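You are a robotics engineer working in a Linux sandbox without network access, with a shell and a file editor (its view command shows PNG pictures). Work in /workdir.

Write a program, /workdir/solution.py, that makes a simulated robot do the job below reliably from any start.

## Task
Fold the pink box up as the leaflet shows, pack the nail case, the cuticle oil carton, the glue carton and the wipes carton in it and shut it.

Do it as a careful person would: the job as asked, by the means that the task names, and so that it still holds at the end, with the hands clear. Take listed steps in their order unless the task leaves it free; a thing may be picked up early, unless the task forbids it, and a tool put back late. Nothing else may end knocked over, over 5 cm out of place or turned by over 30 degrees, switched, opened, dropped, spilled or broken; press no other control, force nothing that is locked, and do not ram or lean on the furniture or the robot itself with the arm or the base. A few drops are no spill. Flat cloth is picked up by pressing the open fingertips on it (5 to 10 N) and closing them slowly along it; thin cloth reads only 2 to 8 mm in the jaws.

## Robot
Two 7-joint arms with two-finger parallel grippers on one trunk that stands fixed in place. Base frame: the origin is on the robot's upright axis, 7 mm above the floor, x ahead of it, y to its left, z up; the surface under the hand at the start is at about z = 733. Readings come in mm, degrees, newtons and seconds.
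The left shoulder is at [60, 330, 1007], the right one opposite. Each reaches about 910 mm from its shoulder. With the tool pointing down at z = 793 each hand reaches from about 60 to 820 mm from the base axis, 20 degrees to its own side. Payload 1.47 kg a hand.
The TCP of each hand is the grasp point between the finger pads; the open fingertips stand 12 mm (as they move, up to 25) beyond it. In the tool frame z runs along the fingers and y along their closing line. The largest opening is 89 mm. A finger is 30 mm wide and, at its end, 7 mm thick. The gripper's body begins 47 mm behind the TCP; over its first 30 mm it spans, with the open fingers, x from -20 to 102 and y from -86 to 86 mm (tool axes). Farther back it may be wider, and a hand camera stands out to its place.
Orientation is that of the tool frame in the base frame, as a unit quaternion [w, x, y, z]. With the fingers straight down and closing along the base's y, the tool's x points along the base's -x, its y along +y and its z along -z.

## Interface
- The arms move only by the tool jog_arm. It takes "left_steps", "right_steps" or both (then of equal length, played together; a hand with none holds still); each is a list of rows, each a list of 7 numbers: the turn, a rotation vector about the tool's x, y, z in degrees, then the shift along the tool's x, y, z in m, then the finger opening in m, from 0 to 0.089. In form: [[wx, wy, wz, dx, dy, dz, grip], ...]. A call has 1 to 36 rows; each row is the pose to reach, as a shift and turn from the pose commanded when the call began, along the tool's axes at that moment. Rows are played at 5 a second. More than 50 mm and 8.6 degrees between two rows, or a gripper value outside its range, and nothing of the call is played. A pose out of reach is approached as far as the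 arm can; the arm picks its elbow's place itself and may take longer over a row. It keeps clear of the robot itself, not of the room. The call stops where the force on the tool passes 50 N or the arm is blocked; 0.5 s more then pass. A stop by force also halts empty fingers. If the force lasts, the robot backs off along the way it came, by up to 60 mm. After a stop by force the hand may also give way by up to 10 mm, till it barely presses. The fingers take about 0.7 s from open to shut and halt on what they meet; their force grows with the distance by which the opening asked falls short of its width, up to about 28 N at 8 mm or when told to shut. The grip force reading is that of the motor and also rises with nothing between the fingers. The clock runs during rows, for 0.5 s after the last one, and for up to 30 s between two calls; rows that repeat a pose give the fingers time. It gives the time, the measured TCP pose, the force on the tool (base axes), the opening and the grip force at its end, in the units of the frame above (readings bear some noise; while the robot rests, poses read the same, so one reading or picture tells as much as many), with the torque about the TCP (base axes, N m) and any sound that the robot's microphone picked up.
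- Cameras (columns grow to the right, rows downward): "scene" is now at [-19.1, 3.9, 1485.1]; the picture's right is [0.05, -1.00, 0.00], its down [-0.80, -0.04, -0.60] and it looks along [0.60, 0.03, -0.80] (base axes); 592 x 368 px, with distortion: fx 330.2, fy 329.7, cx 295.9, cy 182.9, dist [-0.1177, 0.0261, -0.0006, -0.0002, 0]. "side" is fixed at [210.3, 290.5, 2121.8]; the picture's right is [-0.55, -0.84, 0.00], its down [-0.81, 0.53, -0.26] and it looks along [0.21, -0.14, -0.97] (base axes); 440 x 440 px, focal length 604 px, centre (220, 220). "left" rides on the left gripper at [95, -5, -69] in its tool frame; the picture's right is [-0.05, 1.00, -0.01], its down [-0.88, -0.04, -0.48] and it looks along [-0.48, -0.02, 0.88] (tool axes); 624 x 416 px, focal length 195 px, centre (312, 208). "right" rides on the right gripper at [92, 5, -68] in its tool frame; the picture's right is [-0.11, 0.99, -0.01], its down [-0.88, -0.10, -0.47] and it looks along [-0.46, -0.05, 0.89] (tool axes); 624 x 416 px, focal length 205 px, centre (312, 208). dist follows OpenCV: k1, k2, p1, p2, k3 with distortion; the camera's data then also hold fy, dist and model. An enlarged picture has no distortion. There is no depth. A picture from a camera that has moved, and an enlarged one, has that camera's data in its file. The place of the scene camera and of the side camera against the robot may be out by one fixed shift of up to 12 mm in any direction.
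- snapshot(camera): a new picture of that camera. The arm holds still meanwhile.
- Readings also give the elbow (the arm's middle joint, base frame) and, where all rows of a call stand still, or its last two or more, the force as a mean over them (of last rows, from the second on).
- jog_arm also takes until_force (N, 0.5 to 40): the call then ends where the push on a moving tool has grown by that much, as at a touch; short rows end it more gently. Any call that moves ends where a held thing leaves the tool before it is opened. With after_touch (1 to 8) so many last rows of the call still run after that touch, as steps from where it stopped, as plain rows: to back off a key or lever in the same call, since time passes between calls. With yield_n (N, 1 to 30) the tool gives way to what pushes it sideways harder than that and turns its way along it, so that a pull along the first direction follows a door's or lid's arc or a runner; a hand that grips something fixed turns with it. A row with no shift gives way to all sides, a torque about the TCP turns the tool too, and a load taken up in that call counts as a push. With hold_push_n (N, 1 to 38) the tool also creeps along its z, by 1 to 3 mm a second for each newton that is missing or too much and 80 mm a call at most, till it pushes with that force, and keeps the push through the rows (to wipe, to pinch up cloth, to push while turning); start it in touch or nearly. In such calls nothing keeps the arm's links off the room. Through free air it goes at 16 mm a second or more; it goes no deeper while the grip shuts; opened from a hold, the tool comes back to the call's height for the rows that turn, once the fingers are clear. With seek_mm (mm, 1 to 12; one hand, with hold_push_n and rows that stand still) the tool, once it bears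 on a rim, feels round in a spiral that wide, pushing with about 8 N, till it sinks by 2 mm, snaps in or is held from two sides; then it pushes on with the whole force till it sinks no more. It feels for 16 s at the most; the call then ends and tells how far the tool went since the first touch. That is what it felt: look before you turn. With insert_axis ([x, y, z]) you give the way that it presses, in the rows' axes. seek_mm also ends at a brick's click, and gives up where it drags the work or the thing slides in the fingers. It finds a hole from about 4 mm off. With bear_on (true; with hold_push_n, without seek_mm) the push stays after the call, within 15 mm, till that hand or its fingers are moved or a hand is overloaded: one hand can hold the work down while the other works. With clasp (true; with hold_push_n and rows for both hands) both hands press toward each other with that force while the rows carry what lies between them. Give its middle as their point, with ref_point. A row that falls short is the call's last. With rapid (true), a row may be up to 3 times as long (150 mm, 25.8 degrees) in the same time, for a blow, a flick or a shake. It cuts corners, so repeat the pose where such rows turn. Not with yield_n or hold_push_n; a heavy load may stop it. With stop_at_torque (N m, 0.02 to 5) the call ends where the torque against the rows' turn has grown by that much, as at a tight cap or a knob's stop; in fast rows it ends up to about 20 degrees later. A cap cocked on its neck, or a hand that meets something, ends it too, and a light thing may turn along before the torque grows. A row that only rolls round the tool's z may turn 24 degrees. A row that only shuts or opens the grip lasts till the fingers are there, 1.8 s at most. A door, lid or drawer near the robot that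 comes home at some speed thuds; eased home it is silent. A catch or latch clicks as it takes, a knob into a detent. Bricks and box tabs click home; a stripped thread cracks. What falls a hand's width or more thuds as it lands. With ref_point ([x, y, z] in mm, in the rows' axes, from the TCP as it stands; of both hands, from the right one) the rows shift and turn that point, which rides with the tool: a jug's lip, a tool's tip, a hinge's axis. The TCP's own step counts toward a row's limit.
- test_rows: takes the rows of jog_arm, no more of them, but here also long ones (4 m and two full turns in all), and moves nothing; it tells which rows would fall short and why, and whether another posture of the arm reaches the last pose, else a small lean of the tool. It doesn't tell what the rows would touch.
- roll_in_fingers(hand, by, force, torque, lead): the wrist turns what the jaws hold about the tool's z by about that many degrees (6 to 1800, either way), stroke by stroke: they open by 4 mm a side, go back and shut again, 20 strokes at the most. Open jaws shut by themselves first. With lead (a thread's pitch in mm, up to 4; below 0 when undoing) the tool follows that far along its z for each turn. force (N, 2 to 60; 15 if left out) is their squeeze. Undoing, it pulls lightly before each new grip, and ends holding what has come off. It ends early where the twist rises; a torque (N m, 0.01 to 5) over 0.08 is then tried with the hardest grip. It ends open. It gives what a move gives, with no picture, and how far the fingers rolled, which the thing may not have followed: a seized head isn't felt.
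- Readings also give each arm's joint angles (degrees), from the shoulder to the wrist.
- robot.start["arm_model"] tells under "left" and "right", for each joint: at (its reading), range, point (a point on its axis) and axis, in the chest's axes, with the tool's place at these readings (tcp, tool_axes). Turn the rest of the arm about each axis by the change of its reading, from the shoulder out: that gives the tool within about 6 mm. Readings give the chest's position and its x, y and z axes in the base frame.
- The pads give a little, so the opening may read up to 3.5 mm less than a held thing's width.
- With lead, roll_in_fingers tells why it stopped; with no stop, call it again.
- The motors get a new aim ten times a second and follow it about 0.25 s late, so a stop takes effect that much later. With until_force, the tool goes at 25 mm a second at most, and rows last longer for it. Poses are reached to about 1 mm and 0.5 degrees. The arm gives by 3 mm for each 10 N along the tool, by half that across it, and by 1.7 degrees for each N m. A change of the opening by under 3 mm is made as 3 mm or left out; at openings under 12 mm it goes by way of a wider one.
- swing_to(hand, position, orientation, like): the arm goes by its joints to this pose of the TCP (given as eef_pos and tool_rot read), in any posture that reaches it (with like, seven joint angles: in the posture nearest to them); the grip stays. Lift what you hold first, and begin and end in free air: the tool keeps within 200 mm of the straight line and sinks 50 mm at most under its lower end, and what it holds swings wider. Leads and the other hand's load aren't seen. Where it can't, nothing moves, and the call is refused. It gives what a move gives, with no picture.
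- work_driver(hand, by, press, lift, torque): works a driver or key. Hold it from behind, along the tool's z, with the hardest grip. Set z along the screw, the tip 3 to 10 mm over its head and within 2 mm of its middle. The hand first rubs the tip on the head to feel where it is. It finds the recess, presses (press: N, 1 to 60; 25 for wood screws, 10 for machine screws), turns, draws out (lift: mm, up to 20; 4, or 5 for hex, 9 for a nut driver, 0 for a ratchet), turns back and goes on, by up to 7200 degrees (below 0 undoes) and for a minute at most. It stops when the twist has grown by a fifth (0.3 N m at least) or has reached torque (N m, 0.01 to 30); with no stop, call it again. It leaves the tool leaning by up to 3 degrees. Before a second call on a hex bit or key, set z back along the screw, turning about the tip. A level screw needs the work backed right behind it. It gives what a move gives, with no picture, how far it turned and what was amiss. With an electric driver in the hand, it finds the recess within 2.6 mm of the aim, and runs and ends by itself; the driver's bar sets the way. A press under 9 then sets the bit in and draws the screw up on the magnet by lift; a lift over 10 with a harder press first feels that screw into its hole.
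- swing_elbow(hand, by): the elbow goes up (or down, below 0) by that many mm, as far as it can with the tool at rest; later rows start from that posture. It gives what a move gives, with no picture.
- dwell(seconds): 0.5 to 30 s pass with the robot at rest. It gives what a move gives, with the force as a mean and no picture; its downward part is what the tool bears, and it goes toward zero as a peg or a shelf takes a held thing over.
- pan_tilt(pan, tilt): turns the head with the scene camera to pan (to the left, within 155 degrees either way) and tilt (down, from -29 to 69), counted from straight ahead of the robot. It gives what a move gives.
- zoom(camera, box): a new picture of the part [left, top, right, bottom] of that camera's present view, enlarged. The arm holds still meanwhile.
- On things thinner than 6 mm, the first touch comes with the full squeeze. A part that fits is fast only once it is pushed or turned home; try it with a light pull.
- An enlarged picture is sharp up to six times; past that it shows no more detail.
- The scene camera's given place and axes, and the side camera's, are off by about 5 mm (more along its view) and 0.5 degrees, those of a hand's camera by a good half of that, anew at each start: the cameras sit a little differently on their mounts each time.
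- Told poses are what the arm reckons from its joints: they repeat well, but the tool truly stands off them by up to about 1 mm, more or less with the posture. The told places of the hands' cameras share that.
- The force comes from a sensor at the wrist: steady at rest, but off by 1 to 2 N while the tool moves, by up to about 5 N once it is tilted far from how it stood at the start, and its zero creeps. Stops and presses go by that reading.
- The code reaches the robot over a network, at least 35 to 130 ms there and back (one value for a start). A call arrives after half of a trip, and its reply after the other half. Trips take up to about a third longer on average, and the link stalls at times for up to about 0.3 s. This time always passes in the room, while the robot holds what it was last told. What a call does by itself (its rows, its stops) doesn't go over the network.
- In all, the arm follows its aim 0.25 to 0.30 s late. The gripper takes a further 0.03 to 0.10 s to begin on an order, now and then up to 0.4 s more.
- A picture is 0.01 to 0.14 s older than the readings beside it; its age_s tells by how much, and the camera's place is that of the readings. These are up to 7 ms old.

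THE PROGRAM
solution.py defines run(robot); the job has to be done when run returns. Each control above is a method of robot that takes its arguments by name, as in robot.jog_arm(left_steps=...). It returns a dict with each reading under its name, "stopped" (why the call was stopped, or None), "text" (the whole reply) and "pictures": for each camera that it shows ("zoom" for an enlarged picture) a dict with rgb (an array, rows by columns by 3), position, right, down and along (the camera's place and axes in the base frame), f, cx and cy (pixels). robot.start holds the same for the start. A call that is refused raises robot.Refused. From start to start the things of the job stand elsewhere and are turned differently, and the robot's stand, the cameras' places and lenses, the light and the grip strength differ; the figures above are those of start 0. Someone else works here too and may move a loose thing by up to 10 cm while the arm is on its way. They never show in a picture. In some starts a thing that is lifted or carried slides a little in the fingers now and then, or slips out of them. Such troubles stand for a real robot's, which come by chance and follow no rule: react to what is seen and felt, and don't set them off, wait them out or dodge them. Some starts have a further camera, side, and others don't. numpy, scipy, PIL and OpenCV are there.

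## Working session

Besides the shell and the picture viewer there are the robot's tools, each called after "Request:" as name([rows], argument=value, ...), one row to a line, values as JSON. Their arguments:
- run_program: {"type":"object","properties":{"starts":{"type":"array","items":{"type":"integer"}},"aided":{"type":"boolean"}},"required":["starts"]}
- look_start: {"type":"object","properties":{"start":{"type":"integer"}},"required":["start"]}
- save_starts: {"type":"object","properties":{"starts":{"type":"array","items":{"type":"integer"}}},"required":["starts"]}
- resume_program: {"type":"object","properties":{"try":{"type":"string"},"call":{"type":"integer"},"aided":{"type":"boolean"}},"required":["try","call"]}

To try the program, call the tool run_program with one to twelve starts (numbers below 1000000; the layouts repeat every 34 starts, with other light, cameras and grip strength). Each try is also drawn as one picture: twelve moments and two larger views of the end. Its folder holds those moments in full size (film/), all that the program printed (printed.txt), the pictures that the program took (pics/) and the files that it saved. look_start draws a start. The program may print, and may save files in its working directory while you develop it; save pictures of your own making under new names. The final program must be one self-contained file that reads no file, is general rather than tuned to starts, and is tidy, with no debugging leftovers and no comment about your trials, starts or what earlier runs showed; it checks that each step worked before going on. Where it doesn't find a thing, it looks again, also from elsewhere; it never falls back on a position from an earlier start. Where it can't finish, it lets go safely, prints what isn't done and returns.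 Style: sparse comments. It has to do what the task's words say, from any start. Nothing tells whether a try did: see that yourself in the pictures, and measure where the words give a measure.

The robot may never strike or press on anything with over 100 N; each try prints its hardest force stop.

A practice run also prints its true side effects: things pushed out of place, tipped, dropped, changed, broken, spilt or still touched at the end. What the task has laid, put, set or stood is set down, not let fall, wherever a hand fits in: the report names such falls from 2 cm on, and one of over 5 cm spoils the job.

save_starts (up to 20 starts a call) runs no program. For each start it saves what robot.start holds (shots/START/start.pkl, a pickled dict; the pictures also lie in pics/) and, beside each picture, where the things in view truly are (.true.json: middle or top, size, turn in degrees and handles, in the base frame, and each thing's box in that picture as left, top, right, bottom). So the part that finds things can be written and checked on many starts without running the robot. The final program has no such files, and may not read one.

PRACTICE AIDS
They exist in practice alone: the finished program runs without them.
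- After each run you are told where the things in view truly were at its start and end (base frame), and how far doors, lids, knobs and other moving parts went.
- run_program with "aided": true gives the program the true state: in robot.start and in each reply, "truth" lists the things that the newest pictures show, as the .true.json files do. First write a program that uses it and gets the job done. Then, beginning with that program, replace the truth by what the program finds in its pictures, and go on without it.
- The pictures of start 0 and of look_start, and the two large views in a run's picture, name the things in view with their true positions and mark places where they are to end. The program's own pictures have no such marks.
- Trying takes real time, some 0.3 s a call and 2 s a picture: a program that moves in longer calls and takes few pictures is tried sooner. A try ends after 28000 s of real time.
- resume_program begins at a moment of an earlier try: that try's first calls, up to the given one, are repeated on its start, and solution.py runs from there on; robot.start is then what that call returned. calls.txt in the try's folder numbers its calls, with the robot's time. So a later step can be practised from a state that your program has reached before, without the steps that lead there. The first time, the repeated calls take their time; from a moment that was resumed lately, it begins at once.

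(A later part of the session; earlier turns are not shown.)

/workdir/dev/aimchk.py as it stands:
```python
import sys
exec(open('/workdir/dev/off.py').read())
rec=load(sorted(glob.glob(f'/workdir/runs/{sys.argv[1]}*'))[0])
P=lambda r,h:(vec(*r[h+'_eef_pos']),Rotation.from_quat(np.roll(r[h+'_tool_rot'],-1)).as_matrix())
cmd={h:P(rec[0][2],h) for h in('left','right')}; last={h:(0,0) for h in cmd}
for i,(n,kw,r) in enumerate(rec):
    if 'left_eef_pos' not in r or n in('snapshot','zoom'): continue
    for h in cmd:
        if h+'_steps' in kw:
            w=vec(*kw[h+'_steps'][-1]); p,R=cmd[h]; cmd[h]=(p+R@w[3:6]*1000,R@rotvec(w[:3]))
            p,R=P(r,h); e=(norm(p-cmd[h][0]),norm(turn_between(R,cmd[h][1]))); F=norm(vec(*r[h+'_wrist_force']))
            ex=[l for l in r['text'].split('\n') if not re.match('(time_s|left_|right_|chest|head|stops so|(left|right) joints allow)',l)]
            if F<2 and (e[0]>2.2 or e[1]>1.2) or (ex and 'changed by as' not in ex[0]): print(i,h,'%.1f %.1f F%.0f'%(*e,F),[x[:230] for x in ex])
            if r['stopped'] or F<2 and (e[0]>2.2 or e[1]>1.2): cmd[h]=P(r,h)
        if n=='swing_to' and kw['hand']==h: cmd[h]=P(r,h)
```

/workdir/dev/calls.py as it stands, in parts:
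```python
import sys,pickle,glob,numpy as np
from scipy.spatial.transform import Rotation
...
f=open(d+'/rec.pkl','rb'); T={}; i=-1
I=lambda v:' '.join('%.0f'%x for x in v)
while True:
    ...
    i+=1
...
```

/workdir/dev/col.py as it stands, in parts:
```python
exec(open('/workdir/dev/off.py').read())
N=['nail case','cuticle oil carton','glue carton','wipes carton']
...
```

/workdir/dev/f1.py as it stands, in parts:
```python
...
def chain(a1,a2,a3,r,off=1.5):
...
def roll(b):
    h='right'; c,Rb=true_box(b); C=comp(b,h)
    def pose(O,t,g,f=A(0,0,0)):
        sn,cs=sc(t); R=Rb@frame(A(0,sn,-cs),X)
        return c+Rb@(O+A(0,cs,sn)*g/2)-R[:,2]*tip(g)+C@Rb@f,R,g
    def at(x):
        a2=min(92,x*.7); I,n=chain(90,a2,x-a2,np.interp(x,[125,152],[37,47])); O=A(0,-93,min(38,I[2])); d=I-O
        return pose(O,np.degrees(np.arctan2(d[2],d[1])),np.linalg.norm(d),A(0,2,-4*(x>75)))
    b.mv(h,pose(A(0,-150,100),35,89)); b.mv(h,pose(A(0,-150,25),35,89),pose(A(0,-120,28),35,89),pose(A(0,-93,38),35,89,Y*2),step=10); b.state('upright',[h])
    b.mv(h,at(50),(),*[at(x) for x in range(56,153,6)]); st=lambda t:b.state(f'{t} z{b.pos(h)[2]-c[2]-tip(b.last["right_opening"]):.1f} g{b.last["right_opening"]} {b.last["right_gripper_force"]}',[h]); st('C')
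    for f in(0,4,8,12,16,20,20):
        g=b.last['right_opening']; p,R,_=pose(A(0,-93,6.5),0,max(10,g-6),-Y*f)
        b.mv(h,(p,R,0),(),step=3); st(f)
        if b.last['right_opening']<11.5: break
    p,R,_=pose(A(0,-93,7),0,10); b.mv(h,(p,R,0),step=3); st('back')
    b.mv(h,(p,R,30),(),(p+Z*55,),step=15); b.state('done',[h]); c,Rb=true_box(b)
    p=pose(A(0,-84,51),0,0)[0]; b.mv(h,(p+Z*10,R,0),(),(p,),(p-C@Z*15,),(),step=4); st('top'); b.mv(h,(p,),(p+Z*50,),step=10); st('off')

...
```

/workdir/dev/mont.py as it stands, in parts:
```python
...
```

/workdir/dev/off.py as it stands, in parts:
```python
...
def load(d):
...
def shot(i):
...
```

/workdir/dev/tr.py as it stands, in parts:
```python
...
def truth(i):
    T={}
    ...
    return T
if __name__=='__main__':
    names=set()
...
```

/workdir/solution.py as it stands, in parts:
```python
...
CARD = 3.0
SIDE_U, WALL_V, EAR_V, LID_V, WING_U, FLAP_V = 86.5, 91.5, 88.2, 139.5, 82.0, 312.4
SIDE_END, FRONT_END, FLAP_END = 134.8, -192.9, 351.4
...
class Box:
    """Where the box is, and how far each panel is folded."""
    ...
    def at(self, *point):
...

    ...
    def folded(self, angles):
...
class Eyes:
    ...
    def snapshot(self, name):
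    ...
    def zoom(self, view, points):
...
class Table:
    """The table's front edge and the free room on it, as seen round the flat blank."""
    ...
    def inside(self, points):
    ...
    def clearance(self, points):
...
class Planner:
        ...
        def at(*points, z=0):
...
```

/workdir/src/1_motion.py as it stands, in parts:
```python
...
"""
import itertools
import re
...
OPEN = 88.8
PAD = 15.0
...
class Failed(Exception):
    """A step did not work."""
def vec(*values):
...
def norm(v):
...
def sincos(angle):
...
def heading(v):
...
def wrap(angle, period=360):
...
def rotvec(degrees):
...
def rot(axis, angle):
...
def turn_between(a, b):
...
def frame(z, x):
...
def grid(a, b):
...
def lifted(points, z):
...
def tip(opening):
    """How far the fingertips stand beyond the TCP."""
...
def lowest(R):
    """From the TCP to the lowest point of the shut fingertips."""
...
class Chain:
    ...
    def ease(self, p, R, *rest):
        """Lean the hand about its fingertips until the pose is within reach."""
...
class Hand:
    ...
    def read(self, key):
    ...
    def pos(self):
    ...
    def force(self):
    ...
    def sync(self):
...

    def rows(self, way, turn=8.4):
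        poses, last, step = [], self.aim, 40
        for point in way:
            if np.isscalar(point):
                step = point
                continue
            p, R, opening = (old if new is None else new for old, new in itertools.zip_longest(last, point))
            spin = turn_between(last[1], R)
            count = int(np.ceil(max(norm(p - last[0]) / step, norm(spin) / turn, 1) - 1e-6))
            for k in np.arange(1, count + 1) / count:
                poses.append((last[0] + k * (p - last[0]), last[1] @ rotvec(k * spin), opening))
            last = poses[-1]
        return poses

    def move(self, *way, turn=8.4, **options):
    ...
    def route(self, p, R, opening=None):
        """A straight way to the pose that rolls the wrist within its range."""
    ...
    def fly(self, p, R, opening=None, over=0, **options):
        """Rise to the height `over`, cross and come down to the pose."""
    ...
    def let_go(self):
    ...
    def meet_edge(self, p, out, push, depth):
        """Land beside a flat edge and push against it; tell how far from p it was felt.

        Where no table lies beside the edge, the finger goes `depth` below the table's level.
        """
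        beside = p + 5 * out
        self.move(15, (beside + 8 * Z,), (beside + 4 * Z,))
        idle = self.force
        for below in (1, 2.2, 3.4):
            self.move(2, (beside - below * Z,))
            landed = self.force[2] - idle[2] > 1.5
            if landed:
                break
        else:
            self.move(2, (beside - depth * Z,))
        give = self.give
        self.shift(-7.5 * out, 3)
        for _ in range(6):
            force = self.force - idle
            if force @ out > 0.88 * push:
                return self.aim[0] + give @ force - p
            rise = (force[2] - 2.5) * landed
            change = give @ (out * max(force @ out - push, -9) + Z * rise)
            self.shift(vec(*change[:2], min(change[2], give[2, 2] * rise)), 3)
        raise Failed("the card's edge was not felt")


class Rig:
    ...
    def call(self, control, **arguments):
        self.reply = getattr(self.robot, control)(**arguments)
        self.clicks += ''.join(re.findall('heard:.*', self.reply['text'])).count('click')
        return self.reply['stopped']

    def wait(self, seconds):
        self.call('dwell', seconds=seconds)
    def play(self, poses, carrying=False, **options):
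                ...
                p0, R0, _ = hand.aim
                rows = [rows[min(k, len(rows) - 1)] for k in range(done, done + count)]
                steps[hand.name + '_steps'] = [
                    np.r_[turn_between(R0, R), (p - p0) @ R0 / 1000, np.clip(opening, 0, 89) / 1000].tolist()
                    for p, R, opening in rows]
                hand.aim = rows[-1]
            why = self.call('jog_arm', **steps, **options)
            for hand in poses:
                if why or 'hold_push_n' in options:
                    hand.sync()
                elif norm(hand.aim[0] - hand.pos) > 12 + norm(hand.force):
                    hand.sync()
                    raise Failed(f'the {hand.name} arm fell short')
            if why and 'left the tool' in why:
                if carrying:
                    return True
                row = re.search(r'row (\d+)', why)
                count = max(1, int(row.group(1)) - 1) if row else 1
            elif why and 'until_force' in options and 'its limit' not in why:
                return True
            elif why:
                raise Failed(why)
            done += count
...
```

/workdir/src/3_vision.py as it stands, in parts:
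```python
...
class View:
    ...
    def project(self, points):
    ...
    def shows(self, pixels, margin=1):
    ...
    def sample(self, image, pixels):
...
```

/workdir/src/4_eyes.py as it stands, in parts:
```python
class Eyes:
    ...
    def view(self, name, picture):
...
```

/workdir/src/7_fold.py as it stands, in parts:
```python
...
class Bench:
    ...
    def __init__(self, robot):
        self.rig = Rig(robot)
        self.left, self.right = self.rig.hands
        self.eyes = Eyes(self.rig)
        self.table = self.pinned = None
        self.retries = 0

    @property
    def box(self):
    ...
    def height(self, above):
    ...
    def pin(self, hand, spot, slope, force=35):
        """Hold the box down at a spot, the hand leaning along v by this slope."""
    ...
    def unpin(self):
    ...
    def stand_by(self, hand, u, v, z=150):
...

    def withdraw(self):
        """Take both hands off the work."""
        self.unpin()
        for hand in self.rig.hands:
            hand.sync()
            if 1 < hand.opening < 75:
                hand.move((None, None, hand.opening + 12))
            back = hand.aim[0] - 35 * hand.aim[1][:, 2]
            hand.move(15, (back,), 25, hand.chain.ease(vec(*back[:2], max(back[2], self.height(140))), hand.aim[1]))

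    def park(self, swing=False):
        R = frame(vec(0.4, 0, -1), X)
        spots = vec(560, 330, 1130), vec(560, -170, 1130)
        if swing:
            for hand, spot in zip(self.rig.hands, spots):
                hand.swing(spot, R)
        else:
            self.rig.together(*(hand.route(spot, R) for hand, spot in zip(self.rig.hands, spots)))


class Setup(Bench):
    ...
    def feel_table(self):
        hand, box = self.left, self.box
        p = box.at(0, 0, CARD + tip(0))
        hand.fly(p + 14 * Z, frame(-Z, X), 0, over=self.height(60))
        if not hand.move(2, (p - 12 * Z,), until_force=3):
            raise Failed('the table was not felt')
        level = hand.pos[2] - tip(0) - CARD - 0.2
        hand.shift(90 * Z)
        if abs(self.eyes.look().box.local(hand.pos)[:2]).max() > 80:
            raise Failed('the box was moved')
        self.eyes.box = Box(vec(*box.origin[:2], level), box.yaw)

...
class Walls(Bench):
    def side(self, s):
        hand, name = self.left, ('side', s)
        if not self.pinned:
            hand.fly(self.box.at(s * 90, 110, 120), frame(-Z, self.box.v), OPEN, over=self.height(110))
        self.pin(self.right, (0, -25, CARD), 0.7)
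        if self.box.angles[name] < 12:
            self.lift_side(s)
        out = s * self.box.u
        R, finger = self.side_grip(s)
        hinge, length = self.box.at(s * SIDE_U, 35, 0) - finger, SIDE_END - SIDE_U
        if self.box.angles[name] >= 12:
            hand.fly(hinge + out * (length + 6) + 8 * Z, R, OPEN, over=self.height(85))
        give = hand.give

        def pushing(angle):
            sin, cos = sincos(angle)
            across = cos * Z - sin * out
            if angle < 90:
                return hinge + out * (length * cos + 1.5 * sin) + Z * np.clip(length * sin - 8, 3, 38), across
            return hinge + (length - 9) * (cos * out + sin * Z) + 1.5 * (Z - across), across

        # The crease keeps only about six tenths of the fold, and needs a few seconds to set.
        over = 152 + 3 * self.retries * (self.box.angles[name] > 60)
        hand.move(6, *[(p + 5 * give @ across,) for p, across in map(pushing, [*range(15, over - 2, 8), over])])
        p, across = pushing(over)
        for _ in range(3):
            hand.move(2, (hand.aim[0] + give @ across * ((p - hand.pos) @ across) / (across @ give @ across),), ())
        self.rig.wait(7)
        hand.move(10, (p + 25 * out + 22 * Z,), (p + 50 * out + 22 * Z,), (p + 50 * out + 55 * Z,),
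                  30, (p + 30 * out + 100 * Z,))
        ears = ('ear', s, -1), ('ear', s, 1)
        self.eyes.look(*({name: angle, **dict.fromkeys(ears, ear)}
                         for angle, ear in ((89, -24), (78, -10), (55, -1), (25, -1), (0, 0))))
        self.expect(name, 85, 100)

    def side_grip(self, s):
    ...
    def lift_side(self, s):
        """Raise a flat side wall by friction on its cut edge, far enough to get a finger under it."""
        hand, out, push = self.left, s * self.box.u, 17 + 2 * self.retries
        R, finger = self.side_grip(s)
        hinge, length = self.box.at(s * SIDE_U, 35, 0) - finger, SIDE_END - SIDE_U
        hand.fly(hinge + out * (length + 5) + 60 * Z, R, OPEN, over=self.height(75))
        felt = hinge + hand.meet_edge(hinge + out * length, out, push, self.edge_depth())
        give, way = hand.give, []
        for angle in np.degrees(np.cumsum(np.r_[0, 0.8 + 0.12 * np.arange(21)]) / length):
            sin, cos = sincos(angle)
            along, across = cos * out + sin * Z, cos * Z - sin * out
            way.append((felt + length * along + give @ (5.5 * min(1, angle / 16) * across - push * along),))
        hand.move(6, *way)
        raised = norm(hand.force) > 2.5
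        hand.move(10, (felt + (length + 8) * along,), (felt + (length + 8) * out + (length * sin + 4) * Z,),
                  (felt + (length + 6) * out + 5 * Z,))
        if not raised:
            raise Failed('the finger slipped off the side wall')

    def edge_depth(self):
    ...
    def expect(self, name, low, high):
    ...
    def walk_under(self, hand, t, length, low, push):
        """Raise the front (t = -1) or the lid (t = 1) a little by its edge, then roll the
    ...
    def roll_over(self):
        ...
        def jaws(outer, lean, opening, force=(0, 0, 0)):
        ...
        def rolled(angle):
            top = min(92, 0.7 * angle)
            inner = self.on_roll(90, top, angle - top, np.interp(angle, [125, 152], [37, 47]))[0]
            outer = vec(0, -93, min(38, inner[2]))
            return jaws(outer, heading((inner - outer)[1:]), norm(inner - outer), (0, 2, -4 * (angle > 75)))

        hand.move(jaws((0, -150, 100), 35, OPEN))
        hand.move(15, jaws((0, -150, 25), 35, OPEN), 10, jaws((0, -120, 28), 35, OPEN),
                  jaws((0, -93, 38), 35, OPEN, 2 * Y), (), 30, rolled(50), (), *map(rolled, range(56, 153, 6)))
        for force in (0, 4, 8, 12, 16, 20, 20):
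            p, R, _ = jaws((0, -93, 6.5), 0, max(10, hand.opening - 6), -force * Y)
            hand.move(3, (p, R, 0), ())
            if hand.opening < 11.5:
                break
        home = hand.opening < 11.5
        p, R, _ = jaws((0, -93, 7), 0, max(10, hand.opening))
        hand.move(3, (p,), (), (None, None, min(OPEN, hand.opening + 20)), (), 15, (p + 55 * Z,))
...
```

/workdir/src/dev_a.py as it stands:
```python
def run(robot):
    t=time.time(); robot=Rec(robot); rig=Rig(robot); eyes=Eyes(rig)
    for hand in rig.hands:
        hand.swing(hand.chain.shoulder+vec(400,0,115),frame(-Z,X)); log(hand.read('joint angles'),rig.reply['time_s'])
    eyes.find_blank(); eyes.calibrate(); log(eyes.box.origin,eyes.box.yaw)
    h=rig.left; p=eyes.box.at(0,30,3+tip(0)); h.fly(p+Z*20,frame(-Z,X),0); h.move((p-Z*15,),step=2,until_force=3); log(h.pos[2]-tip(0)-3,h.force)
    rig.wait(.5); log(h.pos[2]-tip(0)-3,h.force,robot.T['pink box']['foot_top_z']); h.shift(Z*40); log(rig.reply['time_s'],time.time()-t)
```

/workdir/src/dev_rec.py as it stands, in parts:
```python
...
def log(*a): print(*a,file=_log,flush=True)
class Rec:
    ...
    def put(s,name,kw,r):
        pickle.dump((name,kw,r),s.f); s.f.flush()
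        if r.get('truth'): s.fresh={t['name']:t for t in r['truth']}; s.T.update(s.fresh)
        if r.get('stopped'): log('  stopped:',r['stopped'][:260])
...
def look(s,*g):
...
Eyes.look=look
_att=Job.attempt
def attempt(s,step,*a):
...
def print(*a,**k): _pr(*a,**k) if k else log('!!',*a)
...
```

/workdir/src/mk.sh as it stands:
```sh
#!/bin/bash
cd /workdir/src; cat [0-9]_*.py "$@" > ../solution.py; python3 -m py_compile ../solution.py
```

```bash
cd /workdir && cat > src/6_items.py <<'E'


# ---------------------------------------------------------------- the items

class Item:
    """A thing to pack. What shows of it is a block of one colour; `rim` is the clear case round that."""

    BLOCK = np.array(list(itertools.product((-0.5, 0.5), (-0.5, 0.5), (0, 1))))
    COMPASS = np.array(sincos(np.arange(0, 360, 12)))
    CELL = 1.25

    def __init__(self, name, tint, usual, slot, foot=3, rim=(0, 0)):
        self.name, self.tint, self.slot, self.rim = name, tint, slot, rim
        self.usual = vec(*usual, foot)
        self.centre = self.yaw = self.length = self.width = None
        self.packed = False

    def corners(self):
        return self.centre + self.BLOCK[::2] * (self.length, self.width, 0) @ rot(Z, self.yaw).T

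    def distance(self, points):
        local = abs((points - self.centre) @ rot(Z, self.yaw))[..., :2]
        return (local - vec(self.length, self.width) / 2).max(-1)

    def outlines(self, view, around, span):
        """Patches of the item's colour and about its size, as they fall on the table's plane."""
        steps = np.arange(-span, span, self.CELL)
        pixels = view.project(around + lifted(grid(steps, steps), 0))
        colour = view.sample(view.colour, pixels)
        mask = (self.tint(*np.moveaxis(colour, -1, 0)) > colour.max(-1) + 0.1) & view.shows(pixels)
        mask = cv2.morphologyEx(np.uint8(mask), cv2.MORPH_OPEN, cv2.getStructuringElement(cv2.MORPH_CROSS, (3, 3)))
        labels, _ = ndimage.label(cv2.dilate(mask, cv2.getStructuringElement(cv2.MORPH_ELLIPSE, (11, 11))))
        for number, window in enumerate(ndimage.find_objects(labels), 1):
            cells = np.argwhere((labels[window] == number) & mask[window]) + [w.start for w in window]
            hull = cv2.convexHull(np.float32(steps[cells] + around[:2]))[:, 0]
            width, length = sorted(cv2.minAreaRect(hull)[1]) / self.usual[1::-1]
            if 0.6 < length < 2 and 0.5 < width < 3.5 and len(cells) > 130:
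                yield hull

    def fit(self, sights, level):
        """The block (x, y, yaw, length, width, height, foot) that casts these outlines."""
        def misses(x):
            block = vec(*x[:2], level + x[6]) + self.BLOCK * x[3:6] @ rot(Z, x[2]).T
            gaps = []
            for eye, hull in sights:
                cast = eye + (block - eye) * (level - eye[2]) / (block - eye)[:, 2:]
                gaps += list((hull @ self.COMPASS).max(0) - (cast[:, :2] @ self.COMPASS).max(0) + 0.3)
            gaps = np.array(gaps)
            hidden = np.sqrt(1 + np.where(gaps < 0, -gaps, 0.1 * gaps))
            return np.r_[0.5 * gaps / hidden, (x[3:] - self.usual) / (6, 4, 0.1 + self.usual[2] / 8, 2)]

        eye, hull = min(sights, key=lambda s: norm(s[0][:2] - s[1].mean(0)) / (s[0][2] - level))
        middle, _, yaw = cv2.minAreaRect(hull)
        fits = [optimize.least_squares(misses, np.r_[middle, yaw + turn, self.usual], max_nfev=30) for turn in (0, 90)]
        best = min(fits, key=lambda fit: fit.cost)
        return best.cost / len(sights), best.x

    def locate(self, views, around, span, needed=1):
        """Find the item near a point of the table, in at least so many of the views."""
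        outlines = [[(view.eye, hull) for hull in self.outlines(view, around, span)] for view in views]
        options = []
        for _, seed in itertools.chain(*outlines):
            sights = [sight for sights in outlines for sight in sights
                      if cv2.intersectConvexConvex(seed, sight[1])[0] > 250]
            if len(sights) >= needed:
                cost, x = self.fit(sights, around[2])
                options.append((cost + norm(x[:2] - around[:2]) / 20 - 5 * len(sights), cost, *x))
        options = [option for option in options if option[1] < 25]
        if options:
            x = vec(*min(options)[2:])
            self.centre, self.yaw = vec(*x[:2], around[2]), x[2]
            self.length, self.width = x[3:5] + self.rim
        return bool(options)


def things_to_pack():
    """Each with its colour, its usual size and its place (u, v, yaw) in the box."""
    return [Item('nail case', lambda r, g, b: (r - g - np.maximum(2.5 * (b - g), g - b)) / 0.13,
                 (62, 35, 0), (-35, 36, 90), foot=8, rim=(13, 16)),
            Item('cuticle oil carton', lambda r, g, b: (np.minimum(r, g) - b) / 0.19, (72, 26, 24), (-24, -40, 0)),
            Item('glue carton', lambda r, g, b: np.minimum(b - r, 2.5 * (b - g)) / 0.17, (66, 22, 20), (35, 48, 0)),
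            Item('wipes carton', lambda r, g, b: (g - np.maximum(r, b)) / 0.08, (60, 32, 18), (37, 0, 0))]
E
cat > dev/ti.py <<'E'
exec(open('/workdir/dev/off.py').read())
E={}
_f=Item.fit; LOG=[]
def f(s,a,b): r=_f(s,a,b); LOG.append((r,len(a))); return r
Item.fit=f
def test(tag,V,T,level,around=None,span=450,needed=2):
    for it in things_to_pack():
        t=T[it.name]; c=vec(*t['centre']); LOG.clear(); ok=it.locate(V,vec(550,-100,level) if around is None else around,span,needed)
        wrong=sorted({(round(r[0]),n,*np.int32(r[1][:2]/10)*10) for r,n in LOG if norm(r[1][:2]-c[:2])>20 and r[0]<45})
        if wrong: print(tag,it.name[:4],'other',np.array(wrong).tolist())
        if not ok: print(tag,it.name[:4],'MISS',[round(r[0]) for r,n in LOG]); continue
        r=[r for r,n in LOG if r[1][0]==it.centre[0]][0]
        e=np.r_[(it.centre-c)@rot(Z,it.yaw)[:,:2],wrap(it.yaw-t['yaw']-90*(it.name[0]=='n'),180),it.length-max(t['size'][:2]),it.width-min(t['size'][:2]),r[1][5]-t['size'][2],r[1][6]+level-t['foot_top_z'][0],r[0]]
        if abs(e[:3]).max()>4: print(tag,it.name[:4],e)
        else: E.setdefault(it.name,[]).append(e)
def report():
    for k,v in E.items(): print(k[:4],len(v),np.mean(v,0),np.std(v,0),np.max(v,0)[-1:])
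if __name__=='__main__':
    for i in range(34):
        eyes,V=shot(i); test(i,V,truth(i),eyes.box.origin[2])
    report()
E
time python3 dev/ti.py
```

```text
0 cuti other [[35, 2, 940, -420]]
1 wipe other [[41, 3, 850, -320]]
3 cuti [-2.2 -2.6 -4.9 -3.9 -5.5  0.1  2.7  7.7]
3 wipe other [[35, 3, 970, -420]]
4 nail other [[30, 2, 840, 310]]
4 nail [ -0.8  -5.2   0.1  -0.6   3.7 -19.    3.9   6.4]
4 glue [ 4.3 -1.2  0.2 -0.7 -1.4 -1.   2.1  5.1]
5 wipe other [[30, 3, 970, -420]]
6 nail other [[21, 2, 960, -310]]
6 cuti [-4.9 -4.9  0.6 -0.5  0.1 -1.9  1.5  6.9]
6 wipe other [[37, 3, 920, -440]]
7 nail other [[36, 2, 900, -290]]
8 nail other [[26, 2, 930, 50]]
9 nail other [[23, 2, 970, 190]]
11 nail [  0.7   4.9   0.7  -0.8  -1.  -18.    6.7  11.8]
11 cuti [-4.2  0.  -0.  -4.  -1.3 -1.1  3.3  7.5]
11 glue [-3.4  4.1 -1.4 -3.9 -6.2  0.6  5.3 10.8]
11 wipe [-4.6 -0.5  1.1 -0.9 -1.   0.9  3.3  6.9]
13 nail MISS [79, 85, 29, 89, 29]
14 nail other [[29, 2, 670, 330], [30, 2, 920, -130]]
15 nail other [[17, 2, 980, -360]]
17 nail other [[15, 2, 980, -80]]
17 wipe other [[26, 2, 980, -210]]
19 nail MISS [74, 74]
19 cuti [ 4.1  0.8  0.1 -0.8 -5.2 -1.2 -0.4  5.1]
20 cuti [-1.3 -4.   4.  -4.6  0.3 -1.4  0.6 13.9]
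21 nail other [[14, 3, 980, 90], [33, 3, 720, 310]]
25 cuti MISS [31, 31, 31]
26 nail other [[16, 3, 970, 30]]
26 wipe other [[25, 2, 920, -60]]
27 wipe other [[30, 2, 970, -260], [39, 3, 970, -260], [42, 2, 970, -260]]
28 nail other [[37, 2, 790, 320]]
29 nail other [[39, 3, 960, 30]]
29 wipe other [[20, 2, 950, -100]]
30 nail other [[14, 2, 970, -150]]
30 glue [ 0.1 -4.5  4.5 -1.2 -3.6 -1.4  2.4  6.5]
30 wipe other [[25, 2, 960, -300]]
30 wipe [ 1.  -5.2  2.  -1.1 -3.9 -1.2  0.4  5. ]
31 wipe other [[22, 2, 940, -290]]
32 wipe other [[41, 2, 960, -90]]
nail 30 [ -0.4   0.1   0.3   1.2   2.3 -18.1   5.3   5.8] [1.7 1.7 1.3 1.3 1.9 0.7 1.  3.1] [15.8]
cuti 28 [-0.1 -1.2 -0.5 -3.1 -3.2 -0.6  1.6  4.5] [1.6 1.7 1.3 1.3 1.3 1.2 0.9 1.6] [10.5]
glue 31 [-0.1 -1.2 -0.1 -1.5 -1.7 -0.5  1.9  4.6] [1.8 1.5 1.1 1.4 1.2 0.9 0.9 1.4] [8.4]
wipe 32 [-0.4 -0.6 -0.  -2.7 -2.4 -0.4  1.7  5.3] [1.8 1.7 1.2 1.5 1.6 0.9 0.9 2.3] [12.]
real	0m31.061s
user	0m30.020s
sys	0m1.639s
```

```bash
cd /workdir && python3 - <<'E'
import re
def sub(f,a,b,n=1):
    s=open(f).read(); assert s.count(a)>=1,(f,a); open(f,'w').write(s.replace(a,b) if n==0 else s.replace(a,b,n))
f='src/1_motion.py'
sub(f,"""            for k in np.arange(1, count + 1) / count:
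                poses.append((last[0] + k * (p - last[0]), last[1] @ rotvec(k * spin), opening))
""","""            before = last[2] if min(last[2], opening) >= 12 else opening
            for k in np.arange(1, count + 1) / count:
                poses.append((last[0] + k * (p - last[0]), last[1] @ rotvec(k * spin), before + k * (opening - before)))
""")
sub(f,"""                if why or 'hold_push_n' in options:
                    hand.sync()
                elif norm(hand.aim[0] - hand.pos) > 12 + norm(hand.force):
                    hand.sync()
                    raise Failed(f'the {hand.name} arm fell short')
""","""                if why or 'hold_push_n' in options:
                    hand.sync()
                elif (miss := hand.miss()) > 2:
                    hand.sync()
                    if miss > 12:
                        raise Failed(f'the {hand.name} arm fell short')
""")
sub(f,"""    def rows(self""","""    def miss(self):
        \"\"\"How far the hand is from its aim, beyond what its load explains.\"\"\"
        return max(norm(self.aim[0] - self.pos), 1.6 * norm(turn_between(self.aim[1], self.R))) - norm(self.force)

    def rows(self""")
sub(f,"for _ in range(6):\n            force = self.force - idle","for _ in range(9):\n            force = self.force - idle")
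sub(f,"""            rise = (force[2] - 2.5) * landed
""","""            if (p - self.pos) @ out > 13:
                break
            rise = (force[2] - 2.5) * landed
""")
sub(f,"out * max(force @ out - push, -9)","out * max(1.3 * (force @ out - push), -9)")
f='src/7_fold.py'
sub(f,"        self.retries = 0\n","        self.retries, self.lid_in_hand = 0, False\n")
s=open(f).read(); a=s.index("    def withdraw(self)"); b=s.index("    def park(")
s=s[:a]+'''    def withdraw(self):
        """Take both hands off the work, the one that holds it down last."""
        self.pinned, self.lid_in_hand = None, False
        for hand in sorted(self.rig.hands, key=lambda hand: hand.press is not None):
            with contextlib.suppress(Failed):
                hand.let_go()
                p, R = hand.pos, hand.R
                hand.move(5, (p, R), (p, R, hand.opening + 12 * (1 < hand.opening < 75)))
                if p[2] < self.height(300):
                    back, R = hand.chain.ease(p - (70 if p[2] > self.height(90) else 35) * R[:, 2], R)
                    hand.move(15, (back, R), 25, hand.chain.ease(vec(*back[:2], max(back[2], self.height(140))), R))

'''+s[b:]
a=s.index("        if self.box.angles[name] < 12:\n            self.lift_side"); b=s.index("        p, across = pushing(over)")
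s=s[:a]+'''        if self.box.angles[name] < 12:
            self.lift_side(s)
        out, rest = s * self.box.u, self.box.angles[name]
        R, finger = self.side_grip(s)
        hinge, length = self.box.at(s * SIDE_U, 35, 0) - finger, SIDE_END - SIDE_U
        beside = hinge + out * (length + 6) + 4 * Z
        hand.fly(beside, R, OPEN, over=self.height(85) * (norm(hand.pos - beside) > 40))
        give, overlap = hand.give, min(12, length * sincos(rest)[0] - 3)

        def pushing(angle):
            sin, cos = sincos(angle)
            across = cos * Z - sin * out
            if angle < 90:
                grip = give @ (cos * out + sin * Z) * 7 * cos ** 2
                return hinge + out * (length * cos + 1.5 * sin) + Z * max(length * sin - overlap, 3) - grip, across
            return hinge + (length - 9) * (cos * out + sin * Z) + 1.5 * (Z - across), across

        # The crease keeps only about six tenths of the fold, and needs a few seconds to set.
        over = 151 + 3 * self.retries * (rest > 60)
        hand.move(6, pushing(rest)[:1], (),
                  *[(p + 5 * give @ across,) for p, across in map(pushing, [*np.arange(rest + 4, over - 2, 8), over])])
'''+s[b:]
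s=s.replace('''        raised = norm(hand.force) > 2.5
        hand.move(10, (felt + (length + 8) * along,), (felt + (length + 8) * out + (length * sin + 4) * Z,),
                  (felt + (length + 6) * out + 5 * Z,))
        if not raised:
            raise Failed('the finger slipped off the side wall')
''','''        hand.move(10, (felt + (length + 8) * along,), (felt + (length + 8) * out + (length * sin + 4) * Z,),
                  (felt + (length + 8) * out + 15 * Z,))
        self.eyes.look({('side', s): 20}, {('side', s): 0})
        self.expect(('side', s), 12, 40)
''')
s=s.replace("jaws((0, -93, 38), 35, OPEN, 2 * Y), (), 30, rolled(50), (), *map(rolled, range(56, 153, 6)))","jaws((0, -93, 38), 35, OPEN, 2 * Y), (), 4, rolled(50), (), 30, *map(rolled, range(56, 153, 6)))")
open(f,'w').write(s)
sub('src/1_motion.py','import itertools','import contextlib\nimport itertools')
sub('src/1_motion.py',"""        self.reply = getattr(self.robot, control)(**arguments)
""","""        try:
            self.reply = getattr(self.robot, control)(**arguments)
        except self.robot.Refused as refusal:
            raise Failed(refusal) from None
""")
sub('src/6_items.py',"(62, 35, 0), (-35, 36, 90), foot=8, rim=(13, 16)","(62, 35, 0), (-35, 36, 90), foot=10, rim=(12, 14)")
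E
cat > src/8_lid.py <<'E'


class Lid(Walls):
    LENGTH, FLAP = FLAP_V - LID_V, FLAP_END - FLAP_V

    @staticmethod
    def on_lid(back, lid, along, flap=0, beyond=0):
        """A point on the outer face of the lid, or of its flap."""
        def ray(angle):
            return vec(0, *sincos(angle)[::-1])

        point = vec(0, WALL_V, 1.5) + 48 * ray(back) + along * ray(back + lid) - 1.5 * ray(back + lid + 90)
        return point + beyond * ray(back + lid + flap)

    def behind_lid(self, point, lean, overlap=0):
        """The open hand with its rear pad at this point."""
        R = self.box.R @ rot(X, -lean) @ frame(-Z, X)
        return self.box.at(*point) - R @ vec(0, -OPEN / 2, tip(OPEN) - overlap), R, OPEN

    def hook(self, point):
        hand, (p, R, _) = self.left, self.behind_lid(point, 40, 14)
        hand.fly(*hand.chain.ease(p + 30 * self.box.v + 70 * Z, R, OPEN), over=p[2] + 70)
        hand.move(15, (p + 30 * self.box.v, R), (p,))

    def astride(self, back, s, roll, opening, spot, along, slant=12, dip=0):
        """The hand that comes along the lid from its free end, one finger on either face.

        The inner corner of the outside pad is at `spot`, counted from the hinge of wing s
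        outwards and towards the lid's inner face. The hand rolls about that hinge.
        """
        box, u = self.box, s * X
        _, d, n = rot(X, back).T
        corner = vec(0, WALL_V, 1.5) + (48 + along) * d + (WING_U + spot[0]) * u + spot[1] * n
        _, d, n = rot(X, back + dip).T
        sin, cos = sincos(roll)
        across, wide = sin * u + cos * n, cos * u - sin * n
        sin, cos = sincos(slant)
        z, wide = -cos * d - sin * wide, cos * wide - sin * d
        gap = max(opening, CARD)
        return box.at(*corner + PAD * wide + gap / 2 * across - tip(gap) * z), box.R @ frame(z, s * wide), opening

    def amid_lid(self, back, opening, along=165, depth=-1.5, dip=0):
        return self.astride(back, 1, 0, opening, (-WING_U - PAD, depth), along, 0, dip)

    def look_at_lid(self):
        angles = (0, 0), (10, 1), (22, 1), (35, 1), (50, 1), (42, 25), (42, 50), (65, 55), (87, 60), (87, 78), (87, 92)
        self.eyes.look({}, *({'back': back, 'lid': lid} for back, lid in angles))

    def raise_lid(self):
        """Fold up the back wall. The lid springs back, so it stays leaning on a finger."""
        hand = self.left
        if self.lid_in_hand:
            return
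        self.unpin()
        hand.fly(*hand.chain.ease(self.box.at(0, 250, 260), frame(-Z, self.box.u), OPEN), over=self.height(260))
        self.look_at_lid()
        self.pin(self.right, (0, 40, CARD), 0.72)
        back, lid, flap = (self.box.angles[name] for name in ('back', 'lid', 'flap'))

        def edge(angle):
            return self.on_lid(angle, lid, self.LENGTH, flap, self.FLAP * (flap < 12))

        if back < 5:
            pose, back = self.walk_under(hand, 1, FLAP_END - WALL_V, 5, 7), 25
            hand.move(20, *[pose(5, 6, -5, roll) for roll in (14, 7, 0)],
                      *[pose(5 + 2 * k, 6 - 0.6 * k, k / 2 - 5, 0, lean=4 * k) for k in range(1, 11)])
        else:
            self.hook(edge(back))
        hand.move(20, *[self.behind_lid(edge(angle), 40, 14) for angle in np.arange(back + 3, 50, 4)],
                  12, self.amid_lid(54, OPEN), self.amid_lid(58, 50), 30, *[self.amid_lid(a, 50) for a in range(60, 96, 5)])
        self.rig.wait(3)
        hand.move(20, self.amid_lid(88, 50), self.amid_lid(80, 50))
        self.eyes.look({'back': 79, 'lid': 1}, {'back': 12}, {'back': 0})
        self.expect('back', 65, 90)
        self.lid_in_hand = True

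    def wing(self, s):
        hand, name = self.left, ('wing', s)
        self.raise_lid()

        def pose(*arguments):
            return self.astride(80, s, *arguments)

        def face(angle, radius, gap=1.5):
            sin, cos = sincos(angle)
            return vec(radius * cos + gap * sin, radius * sin - gap * cos)

        def pinching(angle):
            far = face(angle, 33)
            near = vec(min(-8, far[0]), -1.5)
            return pose(heading((far - near)[::-1]), norm(far - near), near, 143)

        if self.box.angles[name] < 35:
            start = self.box.angles[name]
            hand.move(15, pose(0, 50, (-60, -1.5), 165, 0), pose(0, 50, (0, -1.5), 160),
                      *[pose(-start, opening, face(start, 10), 136) for opening in (30, 15, 0, 0)])
            if not 1.5 < hand.opening < 6:
                raise Failed('the wing is not between the fingers')
            hand.move(*[pose(-a, 0, face(a, 10), 136) for a in (*np.arange(start, 95, 7), *range(98, 48, -7))])
            hand.move(4, pose(-49, 14, face(49, 10), 136), (), pose(-56, 22, face(49, 10, 4.5), 138),
                      pose(-56, 40, face(49, -11, 4.5), 146, 18), 8, pose(0, 50, (-11, -1.5), 146))
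        else:
            hand.move(15, pose(0, 50, (-40, -1.5), 165, 0), pose(0, 50, (-11, -1.5), 160))
        for over in (14, 12.5, 12):
            self.eyes.look(*({name: angle} for angle in (max(48, self.box.angles[name]), 25, 0)))
            self.expect(name, 35, 100)
            hand.move(8, pose(7, 50, (-8, -1.5), 143), pose(49, 50, (-8, -1.5), 143), pose(49, 40, (-8, -1.5), 143),
                      *map(pinching, range(50, 121, 10)), 4, pose(0, 27, (-33, -1.5), 142, 18),
                      *[pose(0, opening, (-33, -1.5), 142, 18) for opening in (23, 19, over, over)])
            self.rig.wait(3)
            hand.move(5, pose(0, 50, (-33, -1.5), 142, 18), 15, pose(0, 50, (-60, -1.5), 165, 0))
            self.eyes.look(*({name: angle} for angle in (91, 78, 50)))
            if self.box.angles[name] > 86:
                break
            hand.move(15, pose(0, 50, (-11, -1.5), 160))
        self.expect(name, 83, 103)

    def flap(self):
        """Crease the flap only part of the way: its spring is what keeps the lid shut."""
        hand = self.left
        self.raise_lid()

        def pose(angle, opening=0, radius=14, depth=-1.5, back=35):
            sin, cos = sincos(angle)
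            return self.amid_lid(back, opening, self.LENGTH + radius * cos - depth * sin, radius * sin + depth * cos, angle)

        start = self.box.angles['flap']
        hand.move(20, *[self.amid_lid(back, 50) for back in range(80, 49, -5)],
                  8, *[pose(start, opening, back=50) for opening in (30, 15, 0, 0)])
        if not 1.5 < hand.opening < 6:
            raise Failed('the flap is not between the fingers')
        hand.move(*[pose(a, back=max(35, 50 - (a - start) / 3)) for a in np.linspace(start, 105, 16)[1:]])
        hand.move(15, *map(pose, range(98, 55, -7)), pose(56, 25, depth=-12), (), pose(56, 25, 70, -12))
        self.lid_in_hand = False
        self.eyes.look(*({'back': back, 'lid': 1, 'flap': flap} for flap in (54, 30) for back in (34, 28, 41)))
        self.expect('flap', 44, 70)

    def shut(self):
        """Push the lid over with the rear finger, and tuck in the flap with the other."""
        hand = self.left
        self.park()
        self.look_at_lid()
        self.pin(self.right, (50, -90, 51), 1.2, 33)
        rest, creased = self.box.angles['back'], self.box.angles['lid']

        def pose(angle, along, lean, upright=90, overlap=0):
            back = min(angle - creased, upright)
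            return self.behind_lid(self.on_lid(back, angle - back, along) - PAD * X, lean, overlap)

        def pushing(angle):
            if angle <= 50:
                return pose(angle, self.LENGTH, 40, overlap=14)
            return pose(angle, np.interp(angle, [50, 120, 148], [159, 153, 128]), np.interp(angle, [50, 105], [42, 2]))

        def tucking(angle, tilt, flap):
            sin, cos = sincos(tilt)
            depth, end = OPEN * sin - 1.5, 40 * vec(*sincos(flap))
            beyond = end[1] - (depth - end[0]) * sin / cos if depth > end[0] else depth * end[1] / end[0]
            along = self.LENGTH + 1.6 + beyond - OPEN * cos
            return pose(angle, along, 180 - angle - tilt, np.interp(angle, [148, 180], [86, 88]))

        start = rest + creased
        if start < 50:
            self.hook(self.on_lid(rest, creased, self.LENGTH) - PAD * X)
        else:
            hand.fly(*pushing(min(start, 150) - 12), over=self.height(290))
        hand.move(*map(pushing, np.arange(min(start, 140), 148, 4)))
        for stage in ((148, 28, 50), (148, 34, 66), (148, 38, 82), (148, 40, 100), (150, 33, 102),
                      (153, 27, 104), (157, 21, 108), (163, 15, 116), (167, 15, 116), (170, 15, 114)):
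            hand.move(5, tucking(*stage), turn=3)
            if norm(hand.force) > 15:
                raise Failed('the lid jams')
        hand.move(5, *[pose(angle, 88, 0, 88) for angle in (173, 177, 181)], (), (), turn=3)
        hand.move(10, (hand.aim[0] + 10 * Z,), (hand.aim[0] + 100 * Z + 100 * self.box.v,))
        self.unpin()
        self.stand_by(self.right, 0, -190)
        self.rig.wait(8)
        self.eyes.box = self.box.folded({'back': 87, 'lid': 93, 'flap': 86})
        self.look_at_lid()
        if self.box.angles['back'] + self.box.angles['lid'] < 177.5:
            raise Failed('the lid came up again')


# ---------------------------------------------------------------- packing

class Packing(Bench):
    def __init__(self, robot):
        super().__init__(robot)
        self.items = things_to_pack()

    def views_round(self, point, span, *hands):
        corners = point + lifted(grid((-span, span), (-span, span)), 0)
        views = [self.eyes.scene] + [self.eyes.snapshot(hand.name) for hand in hands]
        return [self.eyes.zoom(view, corners) for view in views]

    def find_items(self):
        """Look for the yellow carton all over the table, then for the other items round it."""
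        self.unpin()
        self.park(50 * self.retries * vec(-1, -1, 0))
        first = self.items[1]
        for y in (-150, 250, -500) * (first.centre is None):
            around = vec(560, y, self.height(0))
            if first.locate(self.views_round(around, 300, *self.rig.hands), around, 330, 2):
                break
        for item in self.items[1:] + self.items[:1]:
            known = [other.centre for other in self.items if other.centre is not None and not other.packed]
            if known and not item.packed:
                around = np.mean(known, 0)
                views = self.views_round(around, 200 + 50 * self.retries, *self.rig.hands)
                if item.locate(views, around, 300, 2):
                    continue
            if not item.packed:
                raise Failed(f'the {item.name} is nowhere in sight')

    def draw_near(self):
        """Slide the box towards the items until the right hand can reach into all of it."""
        box, hand, table = self.box, self.right, self.table
        shifts = lifted(grid(range(-150, 51, 10), range(-250, 1, 10)).reshape(-1, 2), 0)
        rim = lifted(grid(np.linspace(-90, 90, 9), np.linspace(-95, 135, 9)), 0).reshape(-1, 3) @ box.R.T + box.origin
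        swept = rim + shifts[:, None] * np.linspace(0.2, 1, 8)[:, None, None, None]
        room = np.min([table.clearance(swept) - 22] + [item.distance(swept) - 45 for item in self.items], (0, 1, 3))
        room = np.minimum(room, table.inside(swept[-1]).min(1) - min(15, table.inside(rim).min()))
        stretch = hand.chain.stretch(box.at(35, 48, 35) + shifts, frame(-Z, X))
        shift = shifts[(np.maximum(stretch + 20, 0) + 0.2 * norm(shifts) - 20 * np.minimum(room, 0)).argmin()]
        if norm(shift) < 25:
            return
        self.step_aside(self.left)
        R = box.R @ frame(vec(0, 0.72, -1), X)
        p = box.at(0, 0, CARD) - lowest(R)
        hand.fly(p + 30 * Z, R, 0, over=self.height(105))
        if norm(self.eyes.look().box.origin - box.origin) > 10:
            raise Failed('the box was moved')
        press = hand.give @ Z * -14
        hand.move(15, (p + 6 * Z,), (), 5, (p + press,), (), 8, (p + press + shift,), (), (),
                  (p + shift + 3 * Z,), 20, (p + shift + 90 * Z,))
        self.eyes.box = Box(box.origin + shift, box.yaw, box.angles)
        self.eyes.look()

    def step_aside(self, hand):
        spot = vec(520, 520 if hand is self.left else -420, 1130)
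        if norm(hand.pos - spot) > 20:
            hand.fly(spot, frame(vec(0.4, 0, -1), X), over=self.height(150))

    def plan_carry(self, item):
        """Choose the hand and its orientations at the item and at the item's place in the box."""
        slot, options = self.box.at(*item.slot[:2], 0), []
        for hand, flip, turn, pitch in itertools.product(self.rig.hands, (0, 180), (0, 180), range(-39, 40, 3)):
            grasp = rot(Z, flip) @ frame(-Z, X) @ rot(Y, pitch)
            cost = abs(pitch) + 8 * (hand is self.left)
            for p, yaw in ((item.centre, item.yaw), (slot, self.box.yaw + item.slot[2] + turn)):
                R = rot(Z, yaw) @ grasp
                cost += 5 * max(0, hand.chain.stretch(p + 90 * Z - 17 * R[:, 2], R) - 3)
                cost += (wrap(heading(R[:, 0]) - heading(p - hand.chain.shoulder)) / 60) ** 2
            options.append((cost, hand, grasp, turn))
        return min(options, key=lambda option: option[0])[1:]

    def grasp_at(self, item, R):
        """The TCP that has the fingers on both long sides of the item, clear of its neighbours."""
        x, y = rot(Z, item.yaw).T[:2]
        shifts = np.arange(-15, 16, 3)
        across = (item.width / 2 + vec(6, 16)) * [[-1], [1]]
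        fingers = item.centre + grid((-PAD, 0, PAD), across.ravel()).reshape(-1, 2) @ (x, y) + shifts[:, None, None] * x
        room = np.min([other.distance(fingers) for other in self.items if other is not item], (0, 2))
        shift = shifts[(np.minimum(room, 2) - 0.1 * abs(shifts)).argmax()]
        p = item.centre + shift * x - (tip(item.width) - 7) * R[:, 2]
        return vec(*p[:2], self.height(8) - tip(item.width) * R[2, 2] + PAD * abs(R[2, 0]))

    def sight(self, item, hand, span=140):
        if not item.locate(self.views_round(item.centre, span - 30, hand), item.centre, span):
            raise Failed(f'the {item.name} is not where it was expected')

    def pick(self, item):
        for _ in range(5):
            hand, grasp, turn = self.plan_carry(item)
            self.step_aside(self.left if hand is self.right else self.right)
            R, centre, yaw = rot(Z, item.yaw) @ grasp, item.centre, item.yaw
            hand.fly(self.grasp_at(item, R) + 55 * Z, R, item.width + 12, over=self.height(110))
            self.sight(item, hand, 170)
            item.yaw = yaw + wrap(item.yaw - yaw, 180)
            if norm(item.centre - centre) < 12 and abs(item.yaw - yaw) < 10:
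                break
        else:
            raise Failed(f'the {item.name} keeps moving')
        R = rot(Z, item.yaw) @ grasp
        p = self.grasp_at(item, R)
        hand.move(15, (p + 32 * Z, R, item.width + 12), ())
        if hand.move(4, (p,), until_force=4):
            if hand.pos[2] > p[2] + 4:
                raise Failed(f'a finger met something above the {item.name}')
            hand.shift(2 * Z)
        opening = item.width + 2
        while hand.read('gripper_force') < 5 or opening > item.width:
            opening -= 3.2
            if opening < item.width - 12:
                raise Failed(f'the {item.name} is not between the fingers')
            hand.move((None, None, opening), ())
        return hand, turn

    def pack(self, item):
        if self.retries:
            self.find_items()
        self.eyes.look()
        hand, turn = self.pick(item)
        held, R, high = hand.aim[0] - item.centre, hand.aim[1], 62 * Z

        def placing():
            spin = rot(Z, self.box.yaw + item.slot[2] + turn - item.yaw)
            return self.box.at(*item.slot[:2], 0) + spin @ held, spin @ R

        def check(slipped):
            if slipped or hand.read('gripper_force') < 2:
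                raise Failed(f'the {item.name} slipped out of the fingers')

        check(hand.shift(high, 12, carrying=True))
        for _ in range(3):
            p, Q = placing()
            check(hand.move(25, *hand.route(p + high, Q), carrying=True))
            self.eyes.look()
            if norm(placing()[0] - p) < 6:
                break
        p, Q = placing()
        check(hand.move(12, (p + 35 * Z, Q), (), carrying=True))
        hand.move(3, (p - 8 * Z,), until_force=3, carrying=True)
        hand.move(2, (hand.aim[0] + 0.8 * Z,), (None, None, hand.opening + 11), (), 12, (p + high,))
        item.centre = self.box.at(*item.slot[:2], 0)
        self.sight(item, hand, 100)
        u, v, _ = self.box.local(item.corners()).T
        if abs(u).max() > 78 or not -68 < v.min() < v.max() < 87:
            raise Failed(f'the {item.name} lies in the way of the lid')
        item.packed = True
E
python3 - <<'E'
def sub(f,a,b):
    s=open(f).read(); assert s.count(a)>=1,(f,a); open(f,'w').write(s.replace(a,b,1))
sub('/workdir/src/7_fold.py',"""    def park(self, swing=False):
        R = frame(vec(0.4, 0, -1), X)
        spots = vec(560, 330, 1130), vec(560, -170, 1130)""","""    def park(self, shift=0, swing=False):
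        R = frame(vec(0.4, 0, -1), X)
        spots = vec(560, 330, 1130) + shift, vec(560, -170, 1130) + shift""")
open('/workdir/src/9_run.py','w').write('''

# ---------------------------------------------------------------- the job

class Job(Setup, Lid, Packing):
    def steps(self):
        ends = ((-1, 'near'), (1, 'far'))
        steps = [('find the box', self.survey), ('bring the box into reach', self.slide)]
        steps += [(f'fold up the {end} side wall', self.side, s) for s, end in ends]
        steps += [(f'fold in the {end} back ear', self.ear, s, 1) for s, end in ends[::-1]]
        steps += [(f'fold in the {end} front ear', self.ear, s, -1) for s, end in ends]
        steps += [('fold up the front wall', self.front_wall), ('roll the inner wall over', self.roll_over)]
        steps += [('fold up the back wall', self.raise_lid)]
        steps += [(f'fold in the {end} wing of the lid', self.wing, s) for s, end in ends[::-1]]
        steps += [('fold in the flap', self.flap), ('find the items', self.find_items)]
        steps += [('bring the box to the items', self.draw_near)]
        steps += [(f'pack the {item.name}', self.pack, item) for item in self.items]
        return steps + [('shut the lid', self.shut), ('move the hands clear', self.park)]

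    def attempt(self, step, *arguments):
        for self.retries in range(4):
            try:
                step(*arguments)
                return True
            except Failed as error:
                print('Trouble:', error)
                self.withdraw()
        return False

    def do(self, steps):
        for done, (_, *step) in enumerate(steps):
            if not self.attempt(*step):
                print('Not done:', '; '.join(title for title, *_ in steps[done:]))
                return
        print('The box is folded, packed and shut.')


def run(robot):
    job = Job(robot)
    job.do(job.steps())
''')
s=open('/workdir/src/dev_rec.py').read()
s=s[:s.index('_att=Job.attempt')]+'''_loc=Item.locate
def locate(s,views,around,span,needed=1):
    ok=_loc(s,views,around,span,needed); t=REC.T.get(s.name)
    if ok and t:
        e=np.r_[(s.centre-t['centre'])@rot(Z,s.yaw)[:,:2],wrap(s.yaw-t['yaw']-90*(s.name[0]=='n'),180),s.length-max(t['size'][:2]),s.width-min(t['size'][:2])]
        if abs(e).max()>(3 if span<200 else 8): log(f' see#{REC.n}',s.name[:4],e)
    return ok
Item.locate=locate
_att=Job.attempt
def attempt(s,step,*a):
    k=[(x[1],x[2:]) for x in s.steps()].index((step,a)); n=REC.n; e=s.eyes
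    log(f"== {step.__name__}{[getattr(x,'name',x) for x in a] or ''} #{n} t{s.rig.reply['time_s']:.0f}",*[int(v) for v in (*s.box.origin[:2],s.box.yaw)]*(step.__name__ in('slide','raise_lid','shut')))
    if k>1: pickle.dump(dict(k=k,start={x:s.rig.robot.start[x] for x in('arm_model',)},cams={x:(c.error,c.white) for x,c in e.cameras.items()},box=(s.box.origin,s.box.yaw,s.box.angles),scene=e.scene.data,table={**s.table.__dict__,'room':np.float16(s.table.room)},
        pinned=s.pinned and (s.pinned[0].name,s.pinned[1]),lid=s.lid_in_hand,hands=[(h.aim,h.press) for h in s.rig.hands],items=[{x:y for x,y in i.__dict__.items() if x in('centre','yaw','length','width','packed')} for i in s.items],T=REC.T),open(f'state{n}.pkl','wb'))
    return _att(s,step,*a)
Job.attempt=attempt
_pr=print
def print(*a,**k): _pr(*a,**k) if k else log('!!',*a)
def resumed(robot,path,n):
    S=pickle.load(open(path,'rb')); robot.start.update(S['start']); robot.start['pictures']={'scene':S['scene']}; j=Job(REC); e=j.eyes; REC.n=n; REC.T={**S['T'],**REC.T}
    for x,c in e.cameras.items(): c.error,c.white=S['cams'][x]
    e.box=Box(*S['box']); e.scene=e.view('scene',S['scene']); j.table=Table.__new__(Table); j.table.__dict__=S['table']; j.table.room=np.float32(j.table.room); j.lid_in_hand=S['lid']
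    j.pinned=S['pinned'] and (getattr(j,S['pinned'][0]),S['pinned'][1])
    for h,x in zip(j.rig.hands,S['hands']): h.aim,h.press=x
    for i,x in zip(j.items,S['items']): i.__dict__.update(x)
    return j,S['k']
RESUME=UPTO=None
def run(robot):
    global REC
    if RESUME and 'left_eef_pos' not in robot.start: robot.start.update(robot.dwell(seconds=0.5)); extra=1
    else: extra=0
    REC=Rec(robot)
    j,k=resumed(robot,f'/workdir/runs/{RESUME[0]}/state{RESUME[1]}.pkl',RESUME[1]+extra) if RESUME else (Job(REC),0)
    j.do(j.steps()[k:UPTO and k+UPTO])
'''
s=s.replace("pickle.dump((name,kw,r),s.f)","r['n']=s.n; pickle.dump((name,kw,r),s.f)")
open('/workdir/src/dev_rec.py','w').write(s)
open('/workdir/src/rs.sh','w').write('''#!/bin/bash
# rs.sh TRY CALL [steps]: logging build that resumes
/workdir/src/mk.sh dev_rec.py; echo "RESUME=('$1',$2); UPTO=${3:-None}" >> /workdir/solution.py
''')
E
chmod +x src/rs.sh; sed -i "s/    i+=1/    i=r.get('n',i+1)/" dev/calls.py; rm src/dev_a.py; src/mk.sh dev_rec.py; python3 --version
```

```text
Python 3.13.15
```

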